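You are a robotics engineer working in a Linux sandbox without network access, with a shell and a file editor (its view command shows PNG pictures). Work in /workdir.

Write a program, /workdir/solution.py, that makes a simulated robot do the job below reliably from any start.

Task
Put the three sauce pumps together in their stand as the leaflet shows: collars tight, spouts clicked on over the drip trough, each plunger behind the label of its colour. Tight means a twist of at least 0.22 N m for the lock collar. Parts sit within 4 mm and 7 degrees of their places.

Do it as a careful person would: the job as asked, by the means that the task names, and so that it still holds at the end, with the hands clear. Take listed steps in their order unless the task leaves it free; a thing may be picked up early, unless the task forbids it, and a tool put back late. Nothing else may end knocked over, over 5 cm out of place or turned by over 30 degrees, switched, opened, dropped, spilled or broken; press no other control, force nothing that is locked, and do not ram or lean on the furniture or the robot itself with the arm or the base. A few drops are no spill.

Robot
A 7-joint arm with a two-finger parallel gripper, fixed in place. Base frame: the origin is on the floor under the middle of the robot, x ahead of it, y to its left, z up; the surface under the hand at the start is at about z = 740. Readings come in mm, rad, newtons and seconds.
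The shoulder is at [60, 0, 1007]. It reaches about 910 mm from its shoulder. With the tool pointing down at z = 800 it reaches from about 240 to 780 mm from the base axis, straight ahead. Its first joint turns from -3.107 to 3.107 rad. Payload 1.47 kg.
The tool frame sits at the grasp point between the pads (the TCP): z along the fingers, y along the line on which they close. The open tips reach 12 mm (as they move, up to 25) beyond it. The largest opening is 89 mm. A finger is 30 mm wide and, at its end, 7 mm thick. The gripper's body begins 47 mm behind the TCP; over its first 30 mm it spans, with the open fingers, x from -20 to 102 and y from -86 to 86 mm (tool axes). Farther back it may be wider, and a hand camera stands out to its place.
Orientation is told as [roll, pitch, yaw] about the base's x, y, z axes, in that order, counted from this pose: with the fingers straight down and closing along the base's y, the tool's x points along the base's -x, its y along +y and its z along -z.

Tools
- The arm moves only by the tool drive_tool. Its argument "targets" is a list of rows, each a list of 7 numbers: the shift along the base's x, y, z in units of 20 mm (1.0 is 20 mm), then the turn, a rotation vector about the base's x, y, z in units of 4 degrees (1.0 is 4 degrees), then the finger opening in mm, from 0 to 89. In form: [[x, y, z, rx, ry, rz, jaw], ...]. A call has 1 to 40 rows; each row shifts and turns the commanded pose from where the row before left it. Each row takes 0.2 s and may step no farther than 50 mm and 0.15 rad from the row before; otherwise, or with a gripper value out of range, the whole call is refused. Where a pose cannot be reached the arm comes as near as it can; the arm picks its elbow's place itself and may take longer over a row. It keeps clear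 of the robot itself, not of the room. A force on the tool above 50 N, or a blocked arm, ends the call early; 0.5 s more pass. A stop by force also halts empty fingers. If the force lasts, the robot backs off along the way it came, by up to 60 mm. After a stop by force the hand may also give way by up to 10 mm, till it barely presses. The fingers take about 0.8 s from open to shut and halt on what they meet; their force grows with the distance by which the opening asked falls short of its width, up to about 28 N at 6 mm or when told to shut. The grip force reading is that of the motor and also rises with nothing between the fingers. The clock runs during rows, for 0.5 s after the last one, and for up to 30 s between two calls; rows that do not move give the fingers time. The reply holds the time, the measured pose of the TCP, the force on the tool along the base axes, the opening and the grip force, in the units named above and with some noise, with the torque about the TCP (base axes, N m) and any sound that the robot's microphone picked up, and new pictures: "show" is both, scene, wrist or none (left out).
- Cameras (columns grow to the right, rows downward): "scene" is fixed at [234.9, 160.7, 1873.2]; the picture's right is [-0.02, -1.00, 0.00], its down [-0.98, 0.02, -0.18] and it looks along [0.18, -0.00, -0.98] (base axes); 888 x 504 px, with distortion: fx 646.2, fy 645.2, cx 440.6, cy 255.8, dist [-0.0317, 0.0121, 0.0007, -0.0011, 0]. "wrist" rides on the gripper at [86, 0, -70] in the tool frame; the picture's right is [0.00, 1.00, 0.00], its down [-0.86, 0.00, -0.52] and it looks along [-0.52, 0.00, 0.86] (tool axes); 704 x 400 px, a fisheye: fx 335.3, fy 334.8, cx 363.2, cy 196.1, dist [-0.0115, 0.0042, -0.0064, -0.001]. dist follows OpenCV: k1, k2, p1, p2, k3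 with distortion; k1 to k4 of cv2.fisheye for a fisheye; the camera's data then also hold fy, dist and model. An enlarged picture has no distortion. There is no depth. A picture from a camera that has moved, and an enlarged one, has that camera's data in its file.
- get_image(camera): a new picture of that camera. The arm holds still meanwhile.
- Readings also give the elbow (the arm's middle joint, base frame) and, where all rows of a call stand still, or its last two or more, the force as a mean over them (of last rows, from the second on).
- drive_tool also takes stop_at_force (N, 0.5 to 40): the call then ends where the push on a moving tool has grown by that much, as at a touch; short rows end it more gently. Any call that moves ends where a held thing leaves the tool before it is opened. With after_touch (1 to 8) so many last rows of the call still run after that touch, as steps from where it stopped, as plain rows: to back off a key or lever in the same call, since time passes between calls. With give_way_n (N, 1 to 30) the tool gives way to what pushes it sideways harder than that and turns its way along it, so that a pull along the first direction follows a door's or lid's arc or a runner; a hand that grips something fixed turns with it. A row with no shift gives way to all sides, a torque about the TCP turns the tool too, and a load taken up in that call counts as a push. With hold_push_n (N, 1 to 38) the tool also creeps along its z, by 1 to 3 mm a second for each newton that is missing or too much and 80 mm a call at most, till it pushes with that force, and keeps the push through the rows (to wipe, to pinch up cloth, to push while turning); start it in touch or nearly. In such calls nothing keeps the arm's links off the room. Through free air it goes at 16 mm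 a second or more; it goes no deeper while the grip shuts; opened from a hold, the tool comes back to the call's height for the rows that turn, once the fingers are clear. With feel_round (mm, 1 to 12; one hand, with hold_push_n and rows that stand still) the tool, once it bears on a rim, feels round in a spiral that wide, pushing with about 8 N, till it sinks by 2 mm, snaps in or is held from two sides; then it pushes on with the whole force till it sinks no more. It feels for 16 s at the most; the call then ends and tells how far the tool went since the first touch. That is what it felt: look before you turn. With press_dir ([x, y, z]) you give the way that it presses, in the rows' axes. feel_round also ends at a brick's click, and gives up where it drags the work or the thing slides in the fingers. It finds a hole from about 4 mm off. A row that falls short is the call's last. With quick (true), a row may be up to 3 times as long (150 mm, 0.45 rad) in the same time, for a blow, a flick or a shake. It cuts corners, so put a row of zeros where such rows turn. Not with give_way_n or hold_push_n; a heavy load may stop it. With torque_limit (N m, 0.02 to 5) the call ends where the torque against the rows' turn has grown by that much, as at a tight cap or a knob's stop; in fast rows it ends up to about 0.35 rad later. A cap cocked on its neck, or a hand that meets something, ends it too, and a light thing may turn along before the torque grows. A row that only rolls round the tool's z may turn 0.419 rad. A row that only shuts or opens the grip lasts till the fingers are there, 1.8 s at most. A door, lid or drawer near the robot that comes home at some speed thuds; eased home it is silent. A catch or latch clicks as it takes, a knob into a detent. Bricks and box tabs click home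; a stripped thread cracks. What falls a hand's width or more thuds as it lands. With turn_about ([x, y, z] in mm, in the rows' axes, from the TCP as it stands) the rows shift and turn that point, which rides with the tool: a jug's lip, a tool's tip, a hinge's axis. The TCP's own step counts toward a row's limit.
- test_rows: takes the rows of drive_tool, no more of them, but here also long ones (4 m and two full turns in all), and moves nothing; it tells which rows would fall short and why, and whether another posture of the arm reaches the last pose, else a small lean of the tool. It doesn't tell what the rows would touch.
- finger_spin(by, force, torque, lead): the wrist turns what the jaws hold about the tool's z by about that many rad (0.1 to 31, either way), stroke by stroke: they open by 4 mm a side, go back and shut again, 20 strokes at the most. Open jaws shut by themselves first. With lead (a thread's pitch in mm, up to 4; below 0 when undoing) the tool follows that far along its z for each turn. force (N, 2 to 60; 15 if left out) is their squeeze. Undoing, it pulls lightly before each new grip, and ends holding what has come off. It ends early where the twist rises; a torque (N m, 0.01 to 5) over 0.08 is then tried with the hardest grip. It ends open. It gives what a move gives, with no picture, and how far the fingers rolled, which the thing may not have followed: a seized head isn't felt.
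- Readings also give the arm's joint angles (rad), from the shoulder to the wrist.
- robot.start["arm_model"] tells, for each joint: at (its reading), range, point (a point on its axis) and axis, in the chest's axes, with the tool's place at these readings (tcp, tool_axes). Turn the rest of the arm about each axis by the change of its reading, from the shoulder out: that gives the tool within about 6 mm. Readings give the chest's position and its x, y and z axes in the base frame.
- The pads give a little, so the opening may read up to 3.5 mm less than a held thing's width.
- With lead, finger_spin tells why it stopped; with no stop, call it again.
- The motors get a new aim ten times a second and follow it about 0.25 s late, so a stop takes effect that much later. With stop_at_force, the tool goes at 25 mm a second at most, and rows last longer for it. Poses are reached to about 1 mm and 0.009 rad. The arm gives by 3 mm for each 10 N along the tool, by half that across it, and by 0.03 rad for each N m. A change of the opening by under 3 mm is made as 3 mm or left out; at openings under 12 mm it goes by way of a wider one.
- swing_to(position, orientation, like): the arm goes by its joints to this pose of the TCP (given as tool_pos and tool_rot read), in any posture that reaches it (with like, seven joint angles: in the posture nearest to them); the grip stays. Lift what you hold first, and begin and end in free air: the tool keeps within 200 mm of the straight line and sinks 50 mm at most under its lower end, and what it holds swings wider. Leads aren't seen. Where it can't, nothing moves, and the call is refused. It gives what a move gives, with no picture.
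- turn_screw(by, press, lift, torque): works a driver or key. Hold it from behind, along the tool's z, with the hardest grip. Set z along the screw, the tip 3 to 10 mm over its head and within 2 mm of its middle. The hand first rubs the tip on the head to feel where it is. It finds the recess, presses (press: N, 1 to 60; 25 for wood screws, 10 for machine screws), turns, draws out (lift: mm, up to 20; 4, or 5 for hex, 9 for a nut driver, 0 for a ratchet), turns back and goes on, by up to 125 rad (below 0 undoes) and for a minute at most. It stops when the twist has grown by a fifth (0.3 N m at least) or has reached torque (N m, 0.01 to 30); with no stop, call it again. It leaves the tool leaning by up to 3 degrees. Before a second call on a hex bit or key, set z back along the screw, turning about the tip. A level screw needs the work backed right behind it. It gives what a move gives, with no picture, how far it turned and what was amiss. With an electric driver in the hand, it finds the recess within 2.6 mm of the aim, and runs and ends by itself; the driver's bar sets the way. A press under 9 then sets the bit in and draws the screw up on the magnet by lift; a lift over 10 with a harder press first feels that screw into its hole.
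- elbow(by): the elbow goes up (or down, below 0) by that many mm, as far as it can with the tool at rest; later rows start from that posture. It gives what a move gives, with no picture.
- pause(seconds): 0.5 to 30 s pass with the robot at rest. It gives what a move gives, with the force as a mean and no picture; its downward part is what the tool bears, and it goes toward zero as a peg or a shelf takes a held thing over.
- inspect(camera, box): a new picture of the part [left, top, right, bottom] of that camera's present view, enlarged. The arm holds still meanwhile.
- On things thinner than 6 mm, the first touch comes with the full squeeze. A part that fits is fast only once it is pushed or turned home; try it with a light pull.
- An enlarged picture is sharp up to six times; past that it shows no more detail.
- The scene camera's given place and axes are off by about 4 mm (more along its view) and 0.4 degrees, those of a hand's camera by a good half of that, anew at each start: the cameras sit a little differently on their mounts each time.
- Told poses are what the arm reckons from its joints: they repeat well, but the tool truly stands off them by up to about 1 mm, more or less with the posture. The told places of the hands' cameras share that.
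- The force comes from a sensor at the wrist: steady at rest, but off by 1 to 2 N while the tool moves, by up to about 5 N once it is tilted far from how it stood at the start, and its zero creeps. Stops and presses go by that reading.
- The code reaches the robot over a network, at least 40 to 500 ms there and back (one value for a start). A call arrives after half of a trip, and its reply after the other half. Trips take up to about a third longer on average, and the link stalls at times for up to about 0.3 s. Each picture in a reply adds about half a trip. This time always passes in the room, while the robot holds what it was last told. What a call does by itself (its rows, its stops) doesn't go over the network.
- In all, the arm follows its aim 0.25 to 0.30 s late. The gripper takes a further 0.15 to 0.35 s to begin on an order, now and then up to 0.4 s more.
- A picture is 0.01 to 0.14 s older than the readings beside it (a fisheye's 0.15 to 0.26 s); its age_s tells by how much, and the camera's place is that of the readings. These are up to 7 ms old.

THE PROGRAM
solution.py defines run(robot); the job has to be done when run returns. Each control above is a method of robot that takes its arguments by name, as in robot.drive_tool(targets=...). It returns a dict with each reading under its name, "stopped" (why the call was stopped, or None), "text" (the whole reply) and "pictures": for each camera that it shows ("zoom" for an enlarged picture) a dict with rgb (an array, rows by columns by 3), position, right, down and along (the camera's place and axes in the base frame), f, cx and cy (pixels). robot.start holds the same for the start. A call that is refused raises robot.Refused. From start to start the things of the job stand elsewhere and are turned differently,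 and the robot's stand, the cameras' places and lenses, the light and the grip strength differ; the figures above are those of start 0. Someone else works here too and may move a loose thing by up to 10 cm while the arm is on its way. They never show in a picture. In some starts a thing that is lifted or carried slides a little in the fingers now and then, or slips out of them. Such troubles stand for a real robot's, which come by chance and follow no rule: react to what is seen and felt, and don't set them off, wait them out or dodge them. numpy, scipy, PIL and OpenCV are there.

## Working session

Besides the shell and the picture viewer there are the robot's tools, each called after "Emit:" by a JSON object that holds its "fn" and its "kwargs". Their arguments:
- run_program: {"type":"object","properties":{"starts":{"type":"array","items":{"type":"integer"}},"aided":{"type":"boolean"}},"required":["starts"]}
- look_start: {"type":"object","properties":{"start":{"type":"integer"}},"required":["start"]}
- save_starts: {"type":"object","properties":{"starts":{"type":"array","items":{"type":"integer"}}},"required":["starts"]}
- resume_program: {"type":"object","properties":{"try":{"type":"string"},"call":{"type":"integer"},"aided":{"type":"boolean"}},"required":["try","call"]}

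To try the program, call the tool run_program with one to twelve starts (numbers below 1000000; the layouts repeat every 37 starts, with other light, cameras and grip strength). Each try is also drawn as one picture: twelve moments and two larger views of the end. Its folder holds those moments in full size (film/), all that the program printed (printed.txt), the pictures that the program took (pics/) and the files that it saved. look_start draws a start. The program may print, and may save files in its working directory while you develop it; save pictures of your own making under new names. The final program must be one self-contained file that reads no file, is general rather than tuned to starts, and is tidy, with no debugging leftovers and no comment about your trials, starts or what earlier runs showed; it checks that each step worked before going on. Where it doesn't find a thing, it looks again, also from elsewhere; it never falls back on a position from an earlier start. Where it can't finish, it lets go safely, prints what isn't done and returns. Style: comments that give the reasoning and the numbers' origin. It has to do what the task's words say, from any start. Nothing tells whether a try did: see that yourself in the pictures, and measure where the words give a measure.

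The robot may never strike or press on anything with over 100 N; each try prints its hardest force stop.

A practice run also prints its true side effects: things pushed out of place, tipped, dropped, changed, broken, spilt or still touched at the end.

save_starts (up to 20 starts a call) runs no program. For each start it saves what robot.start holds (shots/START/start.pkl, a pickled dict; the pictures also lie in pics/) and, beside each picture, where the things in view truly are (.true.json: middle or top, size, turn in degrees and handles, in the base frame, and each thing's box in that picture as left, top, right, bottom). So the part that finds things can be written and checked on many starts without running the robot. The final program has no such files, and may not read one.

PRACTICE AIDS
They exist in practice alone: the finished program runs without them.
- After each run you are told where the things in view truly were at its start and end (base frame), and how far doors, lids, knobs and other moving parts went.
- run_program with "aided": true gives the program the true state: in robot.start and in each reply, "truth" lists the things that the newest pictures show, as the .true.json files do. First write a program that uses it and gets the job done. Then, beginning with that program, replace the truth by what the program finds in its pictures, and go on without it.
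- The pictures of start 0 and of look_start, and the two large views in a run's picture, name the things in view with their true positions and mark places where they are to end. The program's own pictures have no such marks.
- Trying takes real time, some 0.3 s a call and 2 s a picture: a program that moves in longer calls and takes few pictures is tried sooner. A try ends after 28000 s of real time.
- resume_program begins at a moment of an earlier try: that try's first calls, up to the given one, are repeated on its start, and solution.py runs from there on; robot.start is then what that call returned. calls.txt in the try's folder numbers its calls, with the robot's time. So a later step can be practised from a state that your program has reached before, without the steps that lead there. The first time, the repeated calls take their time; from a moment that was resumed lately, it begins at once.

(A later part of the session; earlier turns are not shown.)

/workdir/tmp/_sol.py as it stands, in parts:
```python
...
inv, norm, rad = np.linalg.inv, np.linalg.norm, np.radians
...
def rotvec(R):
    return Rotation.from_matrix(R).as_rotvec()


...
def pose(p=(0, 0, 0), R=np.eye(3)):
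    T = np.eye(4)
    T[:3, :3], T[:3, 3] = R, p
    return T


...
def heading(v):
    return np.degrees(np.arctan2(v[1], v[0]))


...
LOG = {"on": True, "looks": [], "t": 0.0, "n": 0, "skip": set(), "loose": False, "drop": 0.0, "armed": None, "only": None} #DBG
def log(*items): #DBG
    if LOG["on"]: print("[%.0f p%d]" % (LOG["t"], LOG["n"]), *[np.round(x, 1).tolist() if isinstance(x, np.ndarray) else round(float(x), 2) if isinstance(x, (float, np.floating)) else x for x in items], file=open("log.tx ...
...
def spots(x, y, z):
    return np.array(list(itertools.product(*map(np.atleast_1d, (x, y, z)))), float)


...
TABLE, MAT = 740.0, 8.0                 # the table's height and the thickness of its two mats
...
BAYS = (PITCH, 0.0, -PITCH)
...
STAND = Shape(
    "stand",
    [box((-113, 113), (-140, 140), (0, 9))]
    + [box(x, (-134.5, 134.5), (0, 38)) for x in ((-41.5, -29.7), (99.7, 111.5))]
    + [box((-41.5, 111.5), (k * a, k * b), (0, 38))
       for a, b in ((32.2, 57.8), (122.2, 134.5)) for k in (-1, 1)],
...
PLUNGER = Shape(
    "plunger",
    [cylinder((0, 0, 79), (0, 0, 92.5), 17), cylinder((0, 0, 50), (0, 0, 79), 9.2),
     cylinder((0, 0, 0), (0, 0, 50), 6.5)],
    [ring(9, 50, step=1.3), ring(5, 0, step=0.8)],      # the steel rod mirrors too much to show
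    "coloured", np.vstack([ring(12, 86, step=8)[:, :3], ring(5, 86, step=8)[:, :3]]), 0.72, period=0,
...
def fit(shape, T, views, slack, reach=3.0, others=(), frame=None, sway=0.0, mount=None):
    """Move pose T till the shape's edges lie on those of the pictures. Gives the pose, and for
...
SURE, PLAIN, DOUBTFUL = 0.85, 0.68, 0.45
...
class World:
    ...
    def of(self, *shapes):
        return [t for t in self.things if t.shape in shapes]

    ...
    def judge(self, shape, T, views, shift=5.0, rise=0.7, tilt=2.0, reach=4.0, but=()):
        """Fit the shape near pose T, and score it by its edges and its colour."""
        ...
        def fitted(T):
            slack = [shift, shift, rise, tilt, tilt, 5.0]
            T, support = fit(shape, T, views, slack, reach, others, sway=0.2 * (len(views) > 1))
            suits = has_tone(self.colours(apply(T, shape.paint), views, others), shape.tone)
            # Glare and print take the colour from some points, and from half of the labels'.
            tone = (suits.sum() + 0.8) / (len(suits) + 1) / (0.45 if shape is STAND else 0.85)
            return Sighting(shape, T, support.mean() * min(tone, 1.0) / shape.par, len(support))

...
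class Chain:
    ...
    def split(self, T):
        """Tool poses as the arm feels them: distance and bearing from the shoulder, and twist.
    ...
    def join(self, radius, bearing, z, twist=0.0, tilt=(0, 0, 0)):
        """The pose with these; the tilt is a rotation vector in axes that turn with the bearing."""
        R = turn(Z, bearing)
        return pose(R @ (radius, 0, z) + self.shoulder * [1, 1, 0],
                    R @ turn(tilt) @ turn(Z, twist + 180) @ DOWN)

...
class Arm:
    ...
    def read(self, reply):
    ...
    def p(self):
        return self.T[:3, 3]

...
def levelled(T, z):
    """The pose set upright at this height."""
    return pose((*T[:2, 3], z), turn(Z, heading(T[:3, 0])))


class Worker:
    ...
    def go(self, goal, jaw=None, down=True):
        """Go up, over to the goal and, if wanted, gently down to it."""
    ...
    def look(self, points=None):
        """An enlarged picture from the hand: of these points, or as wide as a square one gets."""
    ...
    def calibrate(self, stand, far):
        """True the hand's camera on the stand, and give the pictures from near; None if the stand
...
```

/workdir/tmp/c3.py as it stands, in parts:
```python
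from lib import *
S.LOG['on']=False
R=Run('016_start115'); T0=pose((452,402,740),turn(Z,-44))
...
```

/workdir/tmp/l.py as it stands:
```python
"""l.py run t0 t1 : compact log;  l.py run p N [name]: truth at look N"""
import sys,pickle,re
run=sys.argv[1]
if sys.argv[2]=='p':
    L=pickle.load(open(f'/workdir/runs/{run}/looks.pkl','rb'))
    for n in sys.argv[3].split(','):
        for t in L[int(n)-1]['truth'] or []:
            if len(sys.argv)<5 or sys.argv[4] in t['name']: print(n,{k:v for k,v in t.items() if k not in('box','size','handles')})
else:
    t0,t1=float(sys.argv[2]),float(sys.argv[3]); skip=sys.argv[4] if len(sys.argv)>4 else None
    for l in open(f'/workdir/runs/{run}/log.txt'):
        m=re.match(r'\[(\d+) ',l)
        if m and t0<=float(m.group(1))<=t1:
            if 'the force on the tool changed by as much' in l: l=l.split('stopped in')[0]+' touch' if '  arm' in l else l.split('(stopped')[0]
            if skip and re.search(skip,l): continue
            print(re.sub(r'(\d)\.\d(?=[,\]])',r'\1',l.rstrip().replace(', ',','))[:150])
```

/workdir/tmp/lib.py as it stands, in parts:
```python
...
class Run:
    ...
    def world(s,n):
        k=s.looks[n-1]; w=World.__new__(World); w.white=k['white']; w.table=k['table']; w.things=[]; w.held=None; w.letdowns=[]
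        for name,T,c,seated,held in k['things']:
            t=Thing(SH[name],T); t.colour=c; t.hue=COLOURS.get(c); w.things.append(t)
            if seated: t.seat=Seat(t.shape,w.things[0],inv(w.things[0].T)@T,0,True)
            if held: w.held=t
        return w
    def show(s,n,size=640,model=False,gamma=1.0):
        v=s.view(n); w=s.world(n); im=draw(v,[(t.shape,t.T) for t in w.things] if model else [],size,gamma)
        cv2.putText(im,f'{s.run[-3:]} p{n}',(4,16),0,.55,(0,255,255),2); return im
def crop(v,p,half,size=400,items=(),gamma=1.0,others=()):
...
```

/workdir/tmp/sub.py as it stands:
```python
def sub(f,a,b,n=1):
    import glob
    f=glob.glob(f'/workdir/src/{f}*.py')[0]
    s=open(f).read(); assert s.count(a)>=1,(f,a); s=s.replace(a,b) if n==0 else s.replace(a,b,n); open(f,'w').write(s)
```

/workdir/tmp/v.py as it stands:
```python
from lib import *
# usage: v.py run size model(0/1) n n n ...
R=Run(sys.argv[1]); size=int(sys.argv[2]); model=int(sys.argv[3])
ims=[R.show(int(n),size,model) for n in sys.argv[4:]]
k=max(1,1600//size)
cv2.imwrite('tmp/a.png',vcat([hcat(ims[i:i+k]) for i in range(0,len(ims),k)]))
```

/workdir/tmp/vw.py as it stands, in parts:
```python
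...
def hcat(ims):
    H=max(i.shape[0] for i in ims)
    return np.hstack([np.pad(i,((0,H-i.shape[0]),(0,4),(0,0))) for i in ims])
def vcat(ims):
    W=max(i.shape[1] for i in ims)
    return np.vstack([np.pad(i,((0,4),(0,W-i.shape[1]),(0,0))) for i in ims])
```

View /workdir/tmp/a.png

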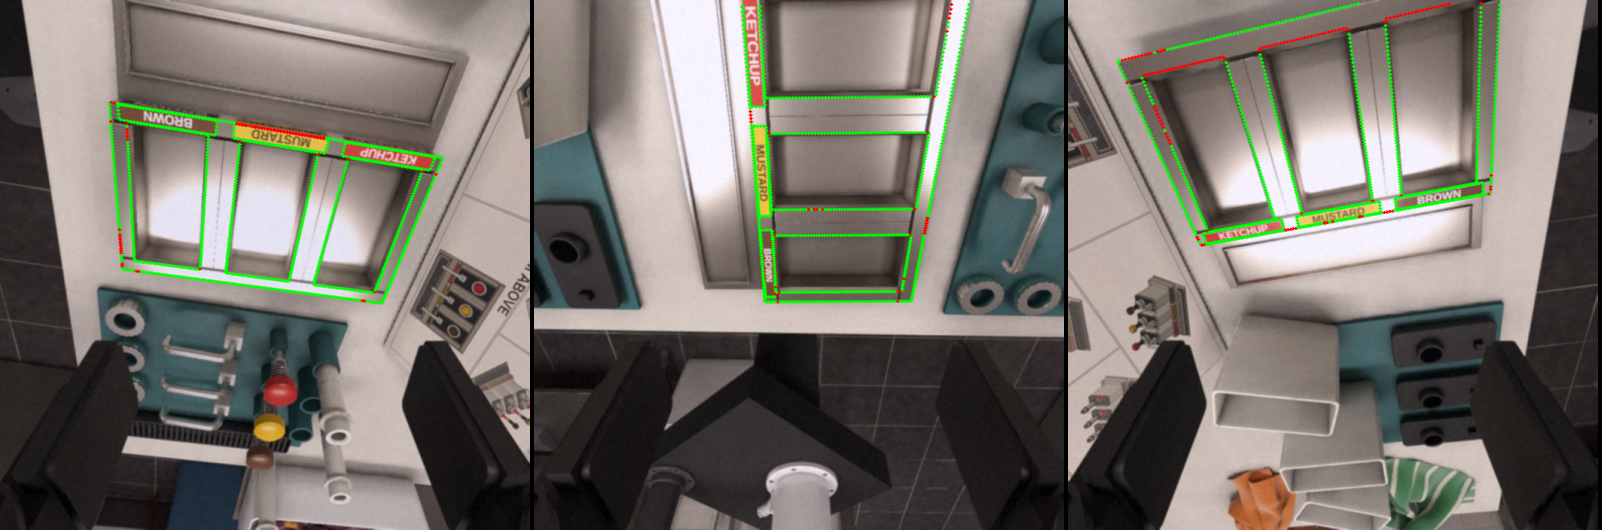

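```bash
cd /workdir; cat tmp/sub.py; python3 - <<'E'
import sys; sys.path.insert(0,'tmp')
from sub import sub
sub('60_','''    def calibrate(self, stand, far):
        """True the hand's camera on the stand, and give the pictures from near; None if the stand
        does not bear them out. Turning the hand over one place turns the error of the camera's
        mount with it, which tells that error from the stand's place."""
        radius, bearing, _ = self.arm.chain.split(stand.T)
        near = []
        for twist in (100, 0, -100):
            self.go(self.arm.chain.join(radius, bearing, TABLE + 260, twist))
            near.append(self.look())
        stand.T, support = fit(STAND, levelled(stand.T, TABLE), near + far, [4, 4, 0.5, 0.2, 0.2, 2],
                               mount=[2.5, 2.5, 4, 0.3, 0.3, 0.3])
        log("stand", stand.T[:3, 3], heading(stand.T[:3, 0]), support.mean(), "fix", (inv(near[0].told) @ near[0].camera)[:3, 3]) #DBG
''','''    def calibrate(self, stand, far):
        """True the hand's camera on the stand, and give the pictures from near; None if the stand
        does not bear them out."""
        radius, bearing, _ = self.arm.chain.split(stand.T)
        near = []
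        for twist in (100, 0, -100):
            self.go(self.arm.chain.join(radius, bearing, TABLE + 260, twist))
            near.append(self.look())
        stand.T = true_camera(levelled(stand.T, TABLE), near, far)
''')
sub('60_','''class Worker:
''','''def true_camera(T, near, far):
    """Correct the views' cameras on the stand, which is near pose T, and give its pose. The hand
    has been turned over it for the near views. That turns the error of the camera's mount too,
    which tells it from an error of the stand's place."""
    # The camera can be 8 mm off, and from far the stand may have been taken to be a bay further.
    starts = [T @ pose(d + y * Y) for d in spots([-6, 0, 6], [-6, 0, 6], 0) for y in BAYS]
    alone = [max((fit(STAND, start, [view], [4, 4, 4, 0.4, 0.4, 1], 4.0) for start in starts),
                 key=lambda fitted: fitted[1].mean())[0] for view in near]
    effects = np.vstack([np.column_stack([X, Y, -view.told[:3, :3]]) for view in near])
    places = np.concatenate([seen[:3, 3] - TABLE * Z for seen in alone])
    x, y, *error = np.linalg.lstsq(effects, places, rcond=None)[0]
    for view in near + far:
        view.camera = view.told @ pose(error)
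    T, support = fit(STAND, levelled(pose((x, y, 0), alone[0][:3, :3]), TABLE), near + far, #DBG
                     [4, 4, 0.5, 0.2, 0.2, 2], mount=[2.5, 2.5, 4, 0.3, 0.3, 0.3]) #DBG
    F = inv(near[0].told) @ near[0].camera; log("stand", T[:3, 3], heading(T[:3, 0]), support.mean(), "first", np.array(error), "fix", F[:3, 3], np.degrees(rotvec(F[:3, :3])) * 10); return T #DBG
    return fit(STAND, levelled(pose((x, y, 0), alone[0][:3, :3]), TABLE), near + far,
               [4, 4, 0.5, 0.2, 0.2, 2], mount=[2.5, 2.5, 4, 0.3, 0.3, 0.3])[0]


class Worker:
''')
E
cat > tmp/c2.py <<'E'
from lib import *
import time,re
S.LOG['on']=2
for run in sys.argv[1:]:
    txt=open(f'/workdir/runs/{run}/log.txt').read()
    ps=[int(m) for m in re.findall(r'p(\d+)\] stand \[',txt)]
    for i,n in enumerate(ps):
        near=(n-2,n-1,n); far=range(ps[i-1]+1 if i else 1,n-2)
        R=Run(run); T0=levelled(R.world(near[0]).of(STAND)[0].T,TABLE)
        tr=[t for t in R.looks[near[0]-1].get('truth') or [] if 'stand' in t['name']]
        print(run,tr and tr[0]['centre'],'was',re.findall(r'\] stand (\[.*)',txt)[i]); t=time.time()
        true_camera(T0,[R.view(k,pose()) for k in near],[R.view(k,pose()) for k in far])
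print(time.time()-t)
E
cd tmp; python3 c2.py $(cd ../runs; ls -d 016_* 014_*)
```

```text
def sub(f,a,b,n=1):
    import glob
    f=glob.glob(f'/workdir/src/{f}*.py')[0]
    s=open(f).read(); assert s.count(a)>=1,(f,a); s=s.replace(a,b) if n==0 else s.replace(a,b,n); open(f,'w').write(s)
014_start101 [] was [435.0, 388.7, 740.5] -131.24 0.76 fix [0.9, 0.7, 1.4]
[0 p0] stand [426.3, 378.8, 740.0] -131.28 0.0 first [5.3, 54.7, 34.0] fix [5.3, 54.7, 34.0] [0.0, -0.0, -0.0]
014_start107 [] was [367.6, 389.4, 739.7] 45.91 0.77 fix [-2.0, -1.4, 3.7]
[0 p0] stand [358.0, 379.4, 740.0] 45.76 0.37 first [-7.6, 51.8, 35.2] fix [-7.4, 51.6, 36.1] [0.2, -0.2, -0.1]
014_start76 [] was [283.9, 470.9, 740.4] 41.31 0.76 fix [-0.1, 0.7, 0.8]
[0 p0] stand [297.1, 447.0, 739.5] 41.32 0.34 first [-0.7, 28.9, 17.8] fix [-1.5, 30.6, 17.7] [6.6, 0.7, -0.1]
014_start79 [] was [344.7, 356.3, 740.5] 44.03 0.77 fix [0.6, -1.8, 2.7]
[0 p0] stand [333.5, 346.3, 740.0] 43.63 0.43 first [-9.2, 50.1, 34.4] fix [-8.7, 49.7, 35.2] [0.3, 0.0, -0.1]
014_start80 [] was [378.5, 321.3, 740.4] 43.41 0.75 fix [-1.1, 0.4, -1.8]
[0 p0] stand [352.0, 337.5, 739.9] 43.39 0.34 first [-13.5, 27.0, 14.4] fix [-14.4, 28.9, 17.7] [2.7, 1.4, -0.9]
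014_start85 [] was [299.3, 391.4, 740.2] 51.22 0.74 fix [1.0, -0.9, -0.5]
[0 p0] stand [318.0, 365.9, 739.6] 51.26 0.28 first [8.6, 26.2, 15.9] fix [12.0, 28.5, 17.3] [2.3, -3.5, -0.3]
014_start86 [] was [440.6, 114.9, 739.4] -5.05 0.78 fix [0.0, 0.2, -1.3]
[0 p0] stand [432.8, 85.2, 739.8] -5.17 0.36 first [0.2, 29.9, 15.6] fix [-0.5, 33.4, 16.5] [4.8, -2.0, -0.5]
014_start90 [] was [371.4, 397.6, 740.3] 49.12 0.74 fix [0.7, 0.4, -1.5]
[0 p0] stand [361.6, 386.5, 740.0] 49.09 0.44 first [-4.1, 52.5, 30.1] fix [-3.8, 52.2, 30.9] [-0.2, -0.4, -0.3]
014_start93 [] was [341.0, 355.8, 740.4] 43.56 0.78 fix [-1.0, -0.9, -2.9]
[0 p0] stand [330.3, 345.3, 740.0] 43.65 0.4 first [-9.2, 51.8, 29.1] fix [-9.3, 51.4, 29.7] [0.5, -0.4, -0.3]
014_start96 [] was [332.9, 361.6, 740.1] 37.34 0.73 fix [-1.3, 1.1, 6.0]
[0 p0] stand [345.0, 334.3, 739.4] 37.25 0.31 first [4.1, 29.8, 22.9] fix [7.2, 32.7, 24.8] [4.7, -6.3, 1.1]
016_start111 [495.0, 140.0, 759.0] was [492.3, 137.8, 740.2] 4.05 0.63 fix [-0.3, -1.3, 0.4]
[0 p0] stand [489.6, 108.7, 739.6] 4.41 0.29 first [2.5, 24.9, 15.3] fix [5.8, 27.8, 16.8] [4.2, -4.3, -1.4]
016_start115 [452.0, 402.0, 759.0] was [513.2, 464.7, 740.1] -43.53 0.37 fix [-3.6, -0.2, -1.4]
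[0 p0] stand [451.9, 402.6, 739.8] -43.56 0.77 first [-1.9, -5.4, 5.6] fix [0.2, -4.7, 6.0] [0.8, -3.6, 0.3]
016_start115 [452.0, 402.0, 759.0] was [449.5, 401.8, 740.3] -43.6 0.5 fix [-4.5, -2.7, 1.1]
[0 p0] stand [452.1, 402.8, 739.8] -43.55 0.75 first [-1.7, -5.2, 6.4] fix [-0.1, -5.2, 6.7] [0.4, -3.0, 0.4]
016_start122 [300.0, 389.0, 759.0] was [299.8, 390.6, 740.6] 51.16 0.71 fix [1.6, 0.8, 2.9]
[0 p0] stand [299.8, 390.6, 740.6] 51.17 0.71 first [1.7, -0.4, 2.8] fix [1.7, 0.7, 2.9] [1.4, 0.4, -1.3]
016_start123 [439.0, 115.0, 759.0] was [441.6, 115.8, 740.2] -4.98 0.79 fix [-1.6, -2.3, 1.1]
[0 p0] stand [434.2, 86.0, 739.7] -4.81 0.34 first [-2.1, 26.1, 18.2] fix [-2.8, 28.9, 19.8] [3.9, -1.3, -3.1]
016_start127 [370.0, 395.0, 759.0] was [370.8, 396.5, 740.5] 49.13 0.76 fix [-2.1, 2.0, -2.0]
[0 p0] stand [360.9, 384.3, 740.0] 49.55 0.45 first [-4.3, 54.7, 30.0] fix [-3.4, 54.1, 30.9] [-0.1, -1.1, -0.9]
016_start130 [341.0, 356.0, 759.0] was [344.8, 356.7, 740.1] 43.45 0.78 fix [-0.9, -0.9, 1.4]
[0 p0] stand [334.7, 346.7, 740.0] 43.55 0.49 first [-9.4, 52.3, 33.2] fix [-10.0, 51.7, 33.8] [0.2, 0.4, 0.3]
016_start133 [333.0, 359.0, 759.0] was [333.0, 361.0, 740.5] 37.38 0.76 fix [0.0, -4.6, 1.2]
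[0 p0] stand [345.7, 333.4, 739.7] 37.28 0.28 first [4.4, 25.5, 18.6] fix [6.6, 26.7, 18.2] [1.2, -4.0, 0.9]
016_start136 [486.0, 137.0, 759.0] was [484.8, 136.5, 740.2] -88.19 0.71 fix [1.0, -1.0, -2.0]
[0 p0] stand [484.8, 136.5, 740.2] -88.19 0.71 first [0.9, 0.2, -1.3] fix [1.0, -1.0, -1.9] [-2.6, -0.1, -0.8]
016_start138 [437.0, 390.0, 759.0] was [437.4, 389.5, 740.6] -131.22 0.79 fix [-0.3, 1.1, -1.9]
[0 p0] stand [429.0, 379.8, 740.0] -130.56 0.1 first [3.6, 53.9, 30.6] fix [4.6, 53.0, 31.2] [0.4, 0.5, 0.3]
016_start142 [445.0, 74.0, 759.0] was [447.0, 73.0, 739.8] -4.83 0.72 fix [-0.8, -1.1, 2.7]
[0 p0] stand [438.9, 43.2, 739.7] -4.81 0.29 first [2.3, 28.5, 19.6] fix [1.8, 30.5, 17.8] [4.0, -0.9, -1.9]
016_start144 [369.0, 389.0, 759.0] was [371.0, 390.5, 740.6] 45.97 0.78 fix [0.1, -0.0, -0.1]
[0 p0] stand [360.4, 380.1, 740.0] 46.42 0.47 first [-6.1, 53.3, 32.1] fix [-6.3, 53.2, 33.0] [-0.4, 0.2, 0.2]
016_start145 [350.0, 361.0, 759.0] was [348.6, 363.5, 740.1] 43.12 0.73 fix [-1.6, 1.2, 2.0]
[0 p0] stand [338.5, 353.8, 740.0] 43.12 0.39 first [-11.4, 53.3, 32.9] fix [-10.4, 52.6, 34.5] [0.0, -1.4, -0.9]
1.635188102722168
```

```bash
cd /workdir; python3 - <<'E'
import re
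s=open('src/60_worker.py').read()
a=s.index('def true_camera'); b=s.index('class Worker:')
s=s[:a]+'''def true_camera(T, near, far):
    """From views of the stand, which is near pose T: how well they can be made to agree, the
    stand's pose then, and the error of the camera on its mount. The hand has been turned over the
    stand for the near views. That turns the error too, which tells it from one of the stand's."""
    for view in near:
        view.camera = view.told
    # The error can be 8 mm, which is too much for one fit; each view alone gives a first guess.
    starts = [T @ pose(d) for d in spots([-6, 0, 6], [-6, 0, 6], 0)]
    alone = [max((fit(STAND, start, [view], [4, 4, 4, 0.4, 0.4, 1], 4.0) for start in starts),
                 key=lambda fitted: fitted[1].mean())[0] for view in near]
    effects = np.vstack([np.column_stack([X, Y, -view.told[:3, :3]]) for view in near])
    places = np.concatenate([seen[:3, 3] - TABLE * Z for seen in alone])
    x, y, *error = np.linalg.lstsq(effects, places, rcond=None)[0]
    for view in near + far:
        view.camera = view.told @ pose(error)
    T, support = fit(STAND, levelled(pose((x, y, 0), alone[0][:3, :3]), TABLE), near + far,
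                     [4, 4, 0.5, 0.2, 0.2, 2], mount=[2.5, 2.5, 4, 0.3, 0.3, 0.3])
    F = inv(near[0].told) @ near[0].camera; log("stand", T[:3, 3], heading(T[:3, 0]), support.mean(), "first", np.array(error), "fix", F[:3, 3], np.degrees(rotvec(F[:3, :3])) * 10) #DBG
    return support.mean(), T, inv(near[0].told) @ near[0].camera


'''+s[b:]
a=s.index('        stand.T = true_camera(')
s=s[:a]+'''        # From far, the stand may have been taken to be one bay further along.
        guesses = [true_camera(levelled(stand.T, TABLE) @ pose(y * Y), near, far) for y in BAYS]
        _, stand.T, fix = max(guesses, key=lambda guess: guess[0])
        for view in near + far:
            view.camera = view.told @ fix
        if self.world.judge(STAND, stand.T, near, 1.0, 0.5, 0.2, but=[stand]).score < SURE:
            return None
        self.fix = fix
        return near
'''
open('src/60_worker.py','w').write(s)
s=open('tmp/c2.py').read()
s=s.replace("S.LOG['on']=2","S.LOG['on']=False").replace("""        true_camera(T0,[R.view(k,pose()) for k in near],[R.view(k,pose()) for k in far])""","""        N,F=[R.view(k,pose()) for k in near],[R.view(k,pose()) for k in far]
        g=[true_camera(T0@pose(y*Y),N,F) for y in BAYS]; s,T,fix=max(g,key=lambda g:g[0])
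        for v in N+F: v.camera=v.told@fix
        W=R.world(near[0]); st=W.of(STAND)[0]; st.T=T
        print('     ',[round(float(x[0]),2) for x in g],T[:3,3],fix[:3,3],'judge %.2f'%W.judge(STAND,T,N,1,.5,.2,but=[st]).score)""")
open('tmp/c2.py','w').write(s)
E
cd tmp; python3 c2.py $(cd ../runs; ls -d 016_* 014_*) | cut -c1-120
```

```text
014_start101 [] was [435.0, 388.7, 740.5] -131.24 0.76 fix [0.9, 0.7, 1.4]
      [0.59, 0.76, 0.56] [434.99 388.66 740.51] [0.97 0.73 1.4 ] judge 1.20
014_start107 [] was [367.6, 389.4, 739.7] 45.91 0.77 fix [-2.0, -1.4, 3.7]
      [0.61, 0.77, 0.62] [367.56 389.44 739.74] [-2.08 -1.43  3.67] judge 1.23
014_start76 [] was [283.9, 470.9, 740.4] 41.31 0.76 fix [-0.1, 0.7, 0.8]
      [0.59, 0.76, 0.55] [283.94 470.92 740.37] [-0.08  0.72  0.79] judge 1.21
014_start79 [] was [344.7, 356.3, 740.5] 44.03 0.77 fix [0.6, -1.8, 2.7]
      [0.58, 0.78, 0.61] [344.72 356.33 740.45] [ 0.55 -1.9   2.74] judge 1.21
014_start80 [] was [378.5, 321.3, 740.4] 43.41 0.75 fix [-1.1, 0.4, -1.8]
      [0.55, 0.75, 0.58] [378.47 321.26 740.45] [-1.14  0.41 -1.82] judge 1.21
014_start85 [] was [299.3, 391.4, 740.2] 51.22 0.74 fix [1.0, -0.9, -0.5]
      [0.58, 0.74, 0.57] [299.27 391.34 740.17] [ 0.92 -1.05 -0.45] judge 1.16
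014_start86 [] was [440.6, 114.9, 739.4] -5.05 0.78 fix [0.0, 0.2, -1.3]
      [0.59, 0.78, 0.62] [440.6  114.87 739.55] [ 0.31  0.54 -1.45] judge 1.22
014_start90 [] was [371.4, 397.6, 740.3] 49.12 0.74 fix [0.7, 0.4, -1.5]
      [0.56, 0.73, 0.57] [371.34 397.63 740.25] [ 0.67  0.33 -1.47] judge 1.21
014_start93 [] was [341.0, 355.8, 740.4] 43.56 0.78 fix [-1.0, -0.9, -2.9]
      [0.58, 0.78, 0.61] [341.03 355.82 740.43] [-0.96 -0.92 -2.84] judge 1.22
014_start96 [] was [332.9, 361.6, 740.1] 37.34 0.73 fix [-1.3, 1.1, 6.0]
      [0.54, 0.73, 0.57] [332.91 361.63 740.07] [-1.3   0.98  6.07] judge 1.17
016_start111 [495.0, 140.0, 759.0] was [492.3, 137.8, 740.2] 4.05 0.63 fix [-0.3, -1.3, 0.4]
      [0.56, 0.73, 0.57] [494.33 140.25 740.33] [-1.66 -4.11 -1.89] judge 1.21
016_start115 [452.0, 402.0, 759.0] was [513.2, 464.7, 740.1] -43.53 0.37 fix [-3.6, -0.2, -1.4]
      [0.41, 0.42, 0.77] [451.9  402.6  739.79] [ 0.24 -4.7   6.04] judge 1.22
016_start115 [452.0, 402.0, 759.0] was [449.5, 401.8, 740.3] -43.6 0.5 fix [-4.5, -2.7, 1.1]
      [0.37, 0.75, 0.57] [452.09 402.76 739.77] [-0.09 -5.16  6.74] judge 1.19
016_start122 [300.0, 389.0, 759.0] was [299.8, 390.6, 740.6] 51.16 0.71 fix [1.6, 0.8, 2.9]
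      [0.57, 0.71, 0.55] [299.84 390.59 740.55] [1.66 0.74 2.93] judge 1.13
016_start123 [439.0, 115.0, 759.0] was [441.6, 115.8, 740.2] -4.98 0.79 fix [-1.6, -2.3, 1.1]
      [0.59, 0.79, 0.6] [441.69 115.85 740.15] [-1.97 -2.29  1.21] judge 1.23
016_start127 [370.0, 395.0, 759.0] was [370.8, 396.5, 740.5] 49.13 0.76 fix [-2.1, 2.0, -2.0]
      [0.59, 0.77, 0.6] [370.79 396.49 740.53] [-2.02  2.08 -2.  ] judge 1.22
016_start130 [341.0, 356.0, 759.0] was [344.8, 356.7, 740.1] 43.45 0.78 fix [-0.9, -0.9, 1.4]
      [0.59, 0.78, 0.62] [344.79 356.73 740.1 ] [-0.96 -0.97  1.41] judge 1.23
016_start133 [333.0, 359.0, 759.0] was [333.0, 361.0, 740.5] 37.38 0.76 fix [0.0, -4.6, 1.2]
      [0.56, 0.76, 0.59] [333.03 361.02 740.51] [ 0.02 -4.66  1.26] judge 1.20
016_start136 [486.0, 137.0, 759.0] was [484.8, 136.5, 740.2] -88.19 0.71 fix [1.0, -1.0, -2.0]
      [0.54, 0.71, 0.47] [484.8  136.48 740.17] [ 1.04 -1.02 -1.95] judge 1.15
016_start138 [437.0, 390.0, 759.0] was [437.4, 389.5, 740.6] -131.22 0.79 fix [-0.3, 1.1, -1.9]
      [0.62, 0.79, 0.58] [437.41 389.53 740.61] [-0.27  1.06 -1.91] judge 1.23
016_start142 [445.0, 74.0, 759.0] was [447.0, 73.0, 739.8] -4.83 0.72 fix [-0.8, -1.1, 2.7]
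      [0.56, 0.72, 0.55] [446.93  73.   739.77] [-0.76 -1.13  2.76] judge 1.15
016_start144 [369.0, 389.0, 759.0] was [371.0, 390.5, 740.6] 45.97 0.78 fix [0.1, -0.0, -0.1]
      [0.6, 0.78, 0.6] [371.01 390.49 740.59] [ 0.1  -0.01 -0.11] judge 1.24
016_start145 [350.0, 361.0, 759.0] was [348.6, 363.5, 740.1] 43.12 0.73 fix [-1.6, 1.2, 2.0]
      [0.53, 0.73, 0.57] [348.67 363.52 739.99] [-1.75  1.14  2.01] judge 1.15
1.989750862121582
```

```bash
cd /workdir; F='refined|sits|  arm|base|lowered|gripped|will drop|load|found|examined|lead|route'; python3 tmp/l.py 016_start122 150 700 "$F" | head -30; echo; python3 tmp/l.py 016_start130 150 1900 "$F" | grep -v final | head -50
```

```text
[190 p17] plan jar [119,665,802] final [321,416,748] 0.0 cost 1.08 w 56 70.0 lean 0 0 twist -40 -7
[238 p21] plan jar [104,803,801] final [251,474,748] 0.0 cost 6.29 w 56 70.0 lean 24 30 twist 163 -17
[273 p23] TROUBLE the jar slipped out of the fingers
[289 p26] plan jar [117,796,800] final [251,474,748] 0.0 cost 6.02 w 56 70.0 lean 25 30 twist 157 -17
[326 p28] TROUBLE the jar slipped out of the fingers
[342 p31] plan lid [-48,622,762] REST [158,641,748] 0.24 cost 2.28 w 60 74.0 lean 0 0 twist -55 9
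[418 p35] plan lid [159,641,761] REST [158,641,748] 0.24 cost 2.25 w 60 74.0 lean 0 0 twist 9 9
[470 p39] plan lid [158,641,761] REST [158,641,748] 0.24 cost 2.26 w 60 74.0 lean 0 0 twist 9 9
[523 p43] plan lid [158,640,761] REST [158,641,748] 0.24 cost 2.27 w 60 74.0 lean 0 0 twist 9 9
[575 p47] TROUBLE there is no way to take hold of the jar
[587 p50] gone? jar [46,817,775] 0.98
[587 p50] plan jar [44,816,776] final [251,474,748] 0.0 cost 12.22 w 2.5 16.5 lean 62 30 twist 30 74
[621 p52] TROUBLE the fingers did not close on the jar
[633 p55] gone? jar [46,815,774] 0.28
[633 p55] TROUBLE there is no way to take hold of the jar
[646 p58] gone? jar [36,829,772] 1.12
[646 p58] plan jar [37,829,775] final [251,474,748] 0.0 cost 11.93 w 2.5 16.5 lean 60 30 twist 38 74
[679 p60] TROUBLE the fingers did not close on the jar
[692 p63] gone? jar [28,834,776] 0.52
[692 p63] TROUBLE there is no way to take hold of the jar

[210 p22] TROUBLE the jar slipped out of the fingers
[335 p36] TROUBLE the lid slipped out of the fingers
[477 p49] TROUBLE the lid slipped out of the fingers
[574 p60] plan barrel [681,308,753] REST [107,529,759] 87.45 cost 2.97 w 24 38.0 lean 3 3 twist -137 -45
[658 p66] TROUBLE the barrel slipped out of the fingers
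[670 p69] plan barrel [807,306,753] REST [107,529,759] 87.45 cost 4.61 w 24 38.0 lean 17 18 twist 22 138
[793 p77] plan barrel [174,408,751] REST [645,207,750] 0.21 cost 11.68 w 24 38.0 lean 27 60 twist 143 -82
[955 p87] TROUBLE the collar slipped out of the fingers
[967 p90] plan barrel [321,457,831] REST [558,294,749] 0.0 cost 1.02 w 24 38.0 lean 0 0 twist -2 0
[1024 p94] plan lid [308,445,864] REST [62,483,748] 0.07 cost 4.04 w 60 74.0 lean 0 0 twist -18 1
[1071 p98] plan jar [308,445,803] REST [180,574,748] 0.07 cost 1.02 w 56 70.0 lean 0 0 twist -18 13
[1114 p102] plan drip trough [283,298,758] REST [603,79,749] 0.0 cost 14.98 w 40 47.0 lean 45 45 twist -102 38
[1126 p103] TROUBLE the drip trough needs another plan
[1165 p107] plan jar [308,446,803] REST [180,574,748] 0.07 cost 1.03 w 56 70.0 lean 0 0 twist -17 13
[1244 p115] plan jar [307,446,803] REST [180,574,748] 0.07 cost 1.01 w 56 70.0 lean 0 0 twist -18 13
[1324 p123] plan jar [307,445,803] REST [180,574,748] 0.07 cost 1.01 w 56 70.0 lean 0 0 twist -17 13
[1442 p135] plan lid [308,445,864] REST [62,483,748] 0.07 cost 4.04 w 60 74.0 lean 0 0 twist -17 1
[1533 p143] plan lid [308,445,864] REST [62,483,748] 0.07 cost 4.04 w 60 74.0 lean 0 0 twist -17 1
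[1618 p151] plan lid [308,445,864] REST [62,483,748] 0.07 cost 4.04 w 60 74.0 lean 0 0 twist -17 1
[1747 p163] plan barrel [321,457,831] REST [559,296,749] 0.0 cost 1.02 w 24 38.0 lean 0 0 twist -2 -1
[1844 p171] plan barrel [321,457,831] REST [559,297,749] 0.0 cost 1.02 w 24 38.0 lean 0 0 twist -2 -1
```

```bash
cd /workdir; python3 tmp/l.py 016_start130 940 1170 'refined|  arm|base|lowered|gripped|load' | cut -c1-130; python3 tmp/l.py 016_start130 p 90,102 collar | cut -c1-130; python3 tmp/v.py 016_start130 530 0 88 89 90
```

```text
[945 p87] will drop at row 17
[955 p87] TROUBLE the collar slipped out of the fingers
[967 p90] sits? drip trough 1.05 [-0,-0,-1] 0.19 -0.17
[967 p90] sits? barrel 0.99 [-0,1,1] 0.15 -0.0
[967 p90] sits? barrel 0.86 [1,1,-0] 0.29 0.0
[967 p90] sits? barrel 0.99 [0,-0,0] 0.17 -0.0
[967 p90] sits? collar 0.28 [0,-2,0] 2.34 -0.07
[967 p90] sits? collar 0.44 [1,-1,2] 5.69 0.0
[967 p90] sits? collar 0.43 [-0,-0,-1] 4.48 -0.07
[967 p90] found collar [270,360,763] 89.37 0.85
[967 p90] examined [321,457,928] missing [] 221.07
[967 p90] plan barrel [321,457,831] REST [558,294,749] 0.0 cost 1.02 w 24 38.0 lean 0 0 twist -2 0
[1024 p94] plan lid [308,445,864] REST [62,483,748] 0.07 cost 4.04 w 60 74.0 lean 0 0 twist -18 1
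[1071 p98] plan jar [308,445,803] REST [180,574,748] 0.07 cost 1.02 w 56 70.0 lean 0 0 twist -18 13
[1114 p102] plan drip trough [283,298,758] REST [603,79,749] 0.0 cost 14.98 w 40 47.0 lean 45 45 twist -102 38
[1126 p103] TROUBLE the drip trough needs another plan
[1126 p103] plan jar [180,574,802] final [308,446,748] 0.0 cost 1.01 w 56 70.0 lean 0 0 twist 13 -17
[1165 p107] sits? jar 1.13 [1,0,-0] 0.14 -0.15
[1165 p107] plan jar [308,446,803] REST [180,574,748] 0.07 cost 1.03 w 56 70.0 lean 0 0 twist -17 13
90 {'name': 'lock collar', 'centre': [389.0, 130.0, 756.0], 'yaw': -45.0, 'tilt': 0, 'foot_top_z': [748.0, 764.0]}
102 {'name': 'lock collar', 'centre': [389.0, 130.0, 756.0], 'yaw': -45.0, 'tilt': 0, 'foot_top_z': [748.0, 764.0]}
```

View /workdir/tmp/a.png

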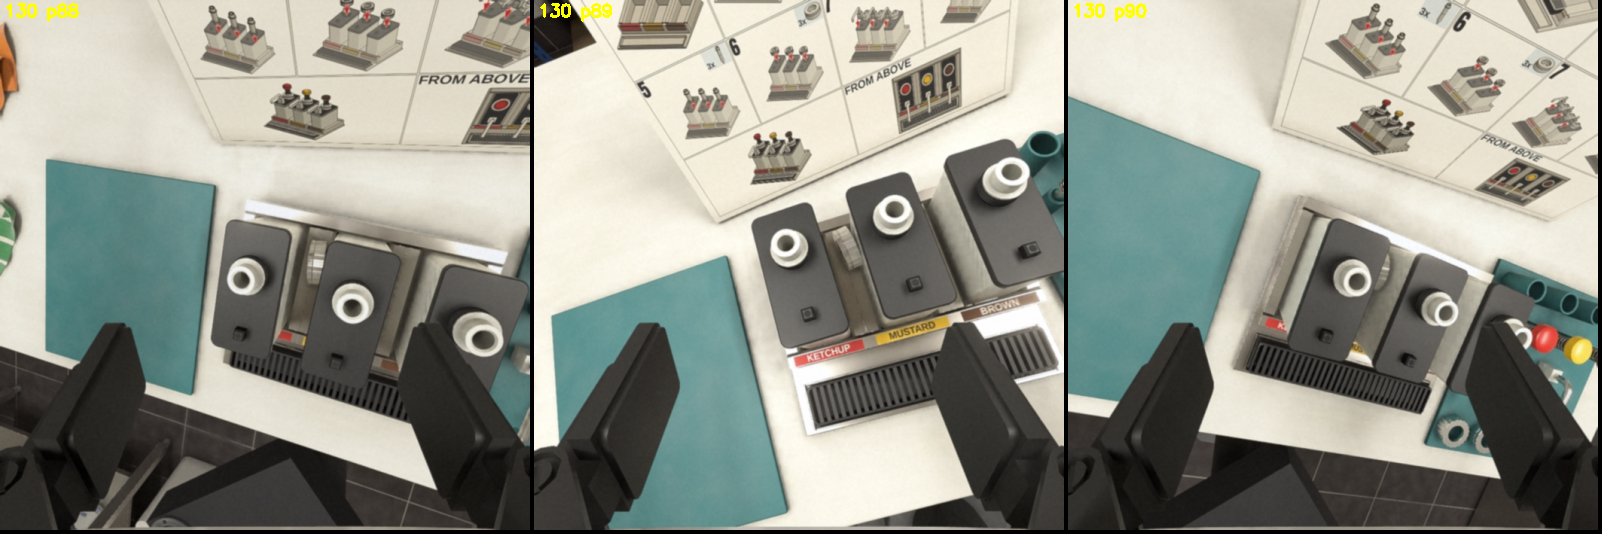

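```bash
cd /workdir; for r in runs/01[2345]_*; do grep -B3 -A0 "slipped" $r/log.txt 2>/dev/null | grep "gripped\|slipped\|  arm" | cut -c1-125 | sed "s|^|${r#runs/} |"; done | head -70
```

```text
013_start37 [282 p28] gripped [0.2, -0.1, 0.3] 60.0 [-0.3, -0.3, 0.3]
013_start37 [287 p28]   arm [450.9, 237.8, 908.3] 49.6 [0.3, -0.3, -0.1] stopped in row 6: the held thing left the tool; the commanded po
013_start37 [287 p28] TROUBLE the lid slipped out of the fingers
013_start59 [237 p29] gripped [-0.4, -0.8, -0.7] 60.1 [0.5, -0.3, -0.2]
013_start59 [239 p29]   arm [-25.7, 562.1, 825.6] 49.7 [0.5, 0.0, -0.3] stopped in row 2: the held thing left the tool; the commanded pos
013_start59 [239 p29] TROUBLE the lid slipped out of the fingers
013_start83 [656 p62] gripped [0.2, -0.8, -0.7] 44.4 [-1.1, -0.3, -0.2]
013_start83 [657 p62]   arm [310.9, -221.4, 797.6] 35.7 [-0.3, -0.3, -0.3] stopped in row 3: the held thing left the tool; the commanded 
013_start83 [657 p62] TROUBLE the collar slipped out of the fingers
013_start83 [788 p71] gripped [0.4, 0.5, 0.4] 20.0 [0.2, 1.5, 0.1]
013_start83 [791 p71]   arm [427.8, -358.6, 862.6] 9.3 [-0.1, 0.2, -0.2] stopped in row 3: the held thing left the tool; the commanded po
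013_start83 [791 p71] TROUBLE the spout slipped out of the fingers
014_start101 [274 p29] gripped [-0.5, 0.3, -0.8] 60.1 [0.3, 0.0, 0.1]
014_start101 [281 p29]   arm [310.9, 394.1, 914.3] 49.5 [-0.1, 0.0, -0.1] stopped in row 18: the held thing left the tool; the commanded p
014_start101 [281 p29] TROUBLE the lid slipped out of the fingers
014_start107 [1008 p80] gripped [0.2, -0.2, 0.4] 33.2 [0.3, -0.5, 0.1]
014_start107 [1010 p80]   arm [593.7, 252.5, 869.3] 23.6 [0.1, -0.6, 0.0] stopped in row 4: the held thing left the tool; the commanded po
014_start107 [1010 p80] TROUBLE the yellow plunger slipped out of the fingers
014_start76 [259 p27] gripped [-0.2, 0.6, 0.8] 59.9 [0.1, 0.0, -0.1]
014_start76 [264 p27]   arm [267.7, 451.6, 912.1] 49.6 [-0.4, 1.0, -0.4] stopped in row 13: the held thing left the tool; the commanded p
014_start76 [264 p27] TROUBLE the lid slipped out of the fingers
014_start80 [927 p70] gripped [-0.1, -0.1, -0.6] 20.1 [0.1, 0.4, 0.0]
014_start80 [930 p70]   arm [502.7, 173.5, 872.4] 9.9 [0.3, -0.3, 0.1] stopped in row 4: the held thing left the tool; the commanded pose
014_start80 [930 p70] TROUBLE the spout slipped out of the fingers
014_start80 [1241 p95]   arm [552.1, 222.5, 945.2] 24.3 [0.2, 0.0, 0.0] stopped in row 12: the held thing left the tool; the commanded po
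014_start80 [1241 p95] TROUBLE the red plunger slipped out of the fingers
014_start96 [150 p17] gripped [0.6, 0.4, -0.3] 33.3 [-0.6, 0.7, -0.4]
014_start96 [154 p17]   arm [613.4, 162.7, 941.7] 24.0 [-0.6, 0.5, -0.8] stopped in row 4: the held thing left the tool; the commanded po
014_start96 [154 p17] TROUBLE the brown plunger slipped out of the fingers
```

```bash
cd /workdir; F='refined|sits|  arm|base|lowered|gripped|will drop|load|examined|lead|route|final'; python3 tmp/l.py 016_start144 1500 2100 "$F" | head -24 | cut -c1-120; python3 tmp/l.py 016_start144 p 185 plunger | cut -c1-150; echo; python3 tmp/l.py 016_start145 150 1500 "$F" | head -44 | cut -c1-120
```

```text
[1545 p136] bent -4.0
[1557 p136] pushed 12 0 [0,0,-0]
[1559 p136] pushed 19 0 [0,0,-6] heard: snap
[1588 p140] bent -10.0
[1590 p141] TROUBLE the spout cannot be put there as it is held
[1626 p146] gone? spout [120,501,776] 0.58
[1626 p146] found spout [117,500,760] 26.59 0.85
[1683 p149] bent 4.0
[1692 p149] firmer [0,-0,10] [-1,0,0]
[1706 p150] firmer [0,-0,9] [-1,-0,0]
[1718 p150] felt [3,3,-0] [-1,0,2]
[1720 p150] pushed 12 0 [0,0,0]
[1723 p150] pushed 19 0 [0,0,-1]
[1726 p150] pushed 21 6 [-1,-2,-0] heard: snap
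[1755 p154] bent 10.0
[1768 p155] pushed 12 0 [0,0,-0]
[1770 p155] pushed 19 0 [0,0,-1]
[1774 p155] pushed 21 6 [-2,-2,-5] heard: snap
[1820 p159] TROUBLE the yellow plunger slipped out of the fingers
[1827 p162] found yellow plunger [410,427,893] 0.0 0
[1869 p166] TROUBLE there is no way to take hold of the brown plunger
[1875 p167] gone? brown plunger [103,965,760] 0.64
[1875 p167] found brown plunger [114,996,761] 71.51 0.79
[1875 p167] TROUBLE there is no way to take hold of the brown plunger
185 {'name': 'red plunger', 'centre': [343.0, 491.0, 891.0], 'yaw': -11.0, 'tilt': 0, 'foot_top_z': [845.0, 938.0]}
185 {'name': 'yellow plunger', 'centre': [408.0, 427.0, 891.0], 'yaw': -32.0, 'tilt': 0, 'foot_top_z': [845.0, 938.0]}
185 {'name': 'brown plunger', 'centre': [654.0, 195.0, 760.0], 'yaw': 118.0, 'tilt': 82, 'foot_top_z': [737.0, 783.0]}

[164 p17] TROUBLE the jar slipped out of the fingers
[178 p20] found jar [436,323,803] 0.0 0
[331 p34] TROUBLE the lid slipped out of the fingers
[344 p37] found lid [216,450,763] 130.21 0.97
[344 p37] plan jar [313,453,803] REST [114,648,749] 0.25 cost 1.0 w 56 70.0 lean 0 0 twist -18 6
[412 p41] plan drip trough [286,305,758] REST [597,82,749] 0.44 cost 6.24 w 40 47.0 lean 0 0 twist -109 41
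[422 p42] TROUBLE the drip trough is not as it was seen before
[442 p45] plan drip trough [274,319,751] REST [597,82,749] 0.44 cost 8.15 w 40 54.0 lean 1 0 twist 69 -139
[516 p52] gone? drip trough [598,80,757] 0.87
[516 p52] found drip trough [598,79,755] 1.06 0.89
[516 p52] plan drip trough [598,79,755] REST [176,531,748] 0.25 cost 4.71 w 40 54.0 lean 15 15 twist 37 -31
[601 p59] gone? drip trough [176,531,757] 0.93
[601 p59] found drip trough [176,532,756] 0.71 0.94
[601 p59] plan lid [215,450,753] REST [529,1,804] 69.97 cost 13.81 w 60 74.0 lean 47 65 twist -22 132
[629 p60] TROUBLE the lid needs another plan
[629 p60] plan drip trough [176,532,756] REST [597,82,749] 0.44 cost 5.45 w 40 54.0 lean 15 15 twist -32 -144
[692 p67] gone? drip trough [598,80,757] 0.86
[692 p67] found drip trough [598,80,755] 0.98 0.89
[692 p67] plan drip trough [598,80,755] REST [176,531,748] 0.25 cost 4.97 w 40 54.0 lean 15 15 twist 37 -31
[763 p71] plan drip trough [176,531,757] REST [597,82,749] 0.44 cost 4.76 w 40 54.0 lean 15 15 twist -32 -144
[815 p75] plan drip trough [592,76,758] REST [176,531,748] 0.25 cost 5.24 w 40 54.0 lean 15 15 twist 42 -35
[868 p79] plan drip trough [176,531,757] REST [597,82,749] 0.44 cost 4.55 w 40 54.0 lean 0 0 twist -33 39
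[917 p83] plan spout [541,110,777] REST [88,503,748] 0.25 cost 1.47 w 10 24.0 lean 0 0 twist 32 5
[974 p90] gone? spout [89,462,784] 0.51
[974 p90] found spout [89,453,760] 26.76 0.88
[974 p90] plan spout [89,453,760] REST [58,532,748] 0.25 cost 3.02 w 10 24.0 lean 12 15 twist 5 1
[1033 p97] gone? spout [60,499,777] 0.45
[1033 p97] found spout [59,482,761] 26.93 0.84
[1033 p97] plan lid [213,450,753] REST [523,83,804] 69.71 cost 18.0 w 60 74.0 lean 46 65 twist -21 -96
[1086 p99] TROUBLE the fingers did not close on the lid
[1086 p99] STUCK,skipping too many attempts have failed
[1096 p99] plan lid [217,450,753] REST [523,83,804] 69.71 cost 24.03 w 60 74.0 lean 47 65 twist -22 -96
[1124 p101] TROUBLE the fingers did not close on the lid
[1147 p104] gone? lid [220,452,752] 0.66
[1147 p104] found lid [217,454,765] 130.68 0.93
[1185 p106] TROUBLE the jar is not as it was seen before
[1194 p109] gone? jar [114,647,802] 0.04
[1194 p109] found jar [151,586,802] 0.19 1.21
[1194 p109] plan jar [151,586,802] REST [188,635,749] 0.25 cost 1.04 w 56 70.0 lean 0 0 twist 10 -32
[1240 p113] plan jar [188,635,803] REST [188,635,749] 0.25 cost 1.1 w 56 70.0 lean 0 0 twist -32 -32
[1279 p117] plan jar [189,635,803] REST [188,635,749] 0.25 cost 1.1 w 56 70.0 lean 0 0 twist -32 -32
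[1318 p121] plan jar [189,635,802] REST [188,635,749] 0.25 cost 1.1 w 56 70.0 lean 0 0 twist -32 -32
[1396 p129] TROUBLE there is no way to take hold of the lid
[1406 p132] gone? lid [218,453,764] 0.94
```

```bash
cd /workdir; grep -n "brown" runs/016_start144/log.txt | cut -c1-140 | head -20; cat > tmp/x.py <<'E'
from lib import *
R=Run('016_start144'); ims=[]
for n in (14,15,16): ims.append(crop(R.view(n),(654,195,760),70,300))
W=R.world(168); t=[t for t in W.things if t.colour=='brown'][0]
for n in (167,): ims.append(crop(R.view(n),t.middle,90,300,[(PLUNGER,t.T)]))
for n in (163,164,165,166): ims.append(R.show(n,300))
cv2.imwrite('/workdir/tmp/a.png',vcat([hcat(ims[:4]),hcat(ims[4:])]))
E
cd tmp; python3 x.py
```

```text
4:[32 p7] labels ['red', 'yellow', 'brown'] [0.10000000149011612, 8.0, 3.299999952316284]
29:[108 p11] found brown plunger [104.4, 961.5, 768.7] 63.57 0.84
398:[1869 p166] TROUBLE there is no way to take hold of the brown plunger
399:[1875 p167] gone? brown plunger [103.7, 965.3, 760.4] 0.64
406:[1875 p167] found brown plunger [114.5, 996.9, 761.0] 71.51 0.79
408:[1875 p167] TROUBLE there is no way to take hold of the brown plunger
409:[1883 p168] gone? brown plunger [118.0, 996.9, 763.2] 0.72
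416:[1883 p168] found brown plunger [133.2, 930.8, 760.3] 92.54 0.7
418:[1883 p168] TROUBLE there is no way to take hold of the brown plunger
419:[1890 p169] gone? brown plunger [133.7, 930.7, 761.2] 0.6
426:[1890 p169] found brown plunger [115.6, 1005.3, 784.1] 135.01 0.68
428:[1890 p169] TROUBLE there is no way to take hold of the brown plunger
429:[1898 p170] gone? brown plunger [116.1, 1005.0, 785.2] 0.67
436:[1898 p170] found brown plunger [87.6, 1014.0, 777.3] 45.45 0.69
438:[1898 p170] TROUBLE there is no way to take hold of the brown plunger
439:[1902 p171] gone? brown plunger [89.8, 1014.2, 776.5] 0.7
446:[1902 p171] found brown plunger [115.6, 1004.8, 786.3] 156.4 0.69
448:[1902 p171] TROUBLE there is no way to take hold of the brown plunger
449:[1907 p172] gone? brown plunger [114.8, 1004.9, 787.9] 0.68
478:[1969 p183] sits? brown plunger 0.0 [0.0, 0.0, 0.0] 0.0 0.0
```

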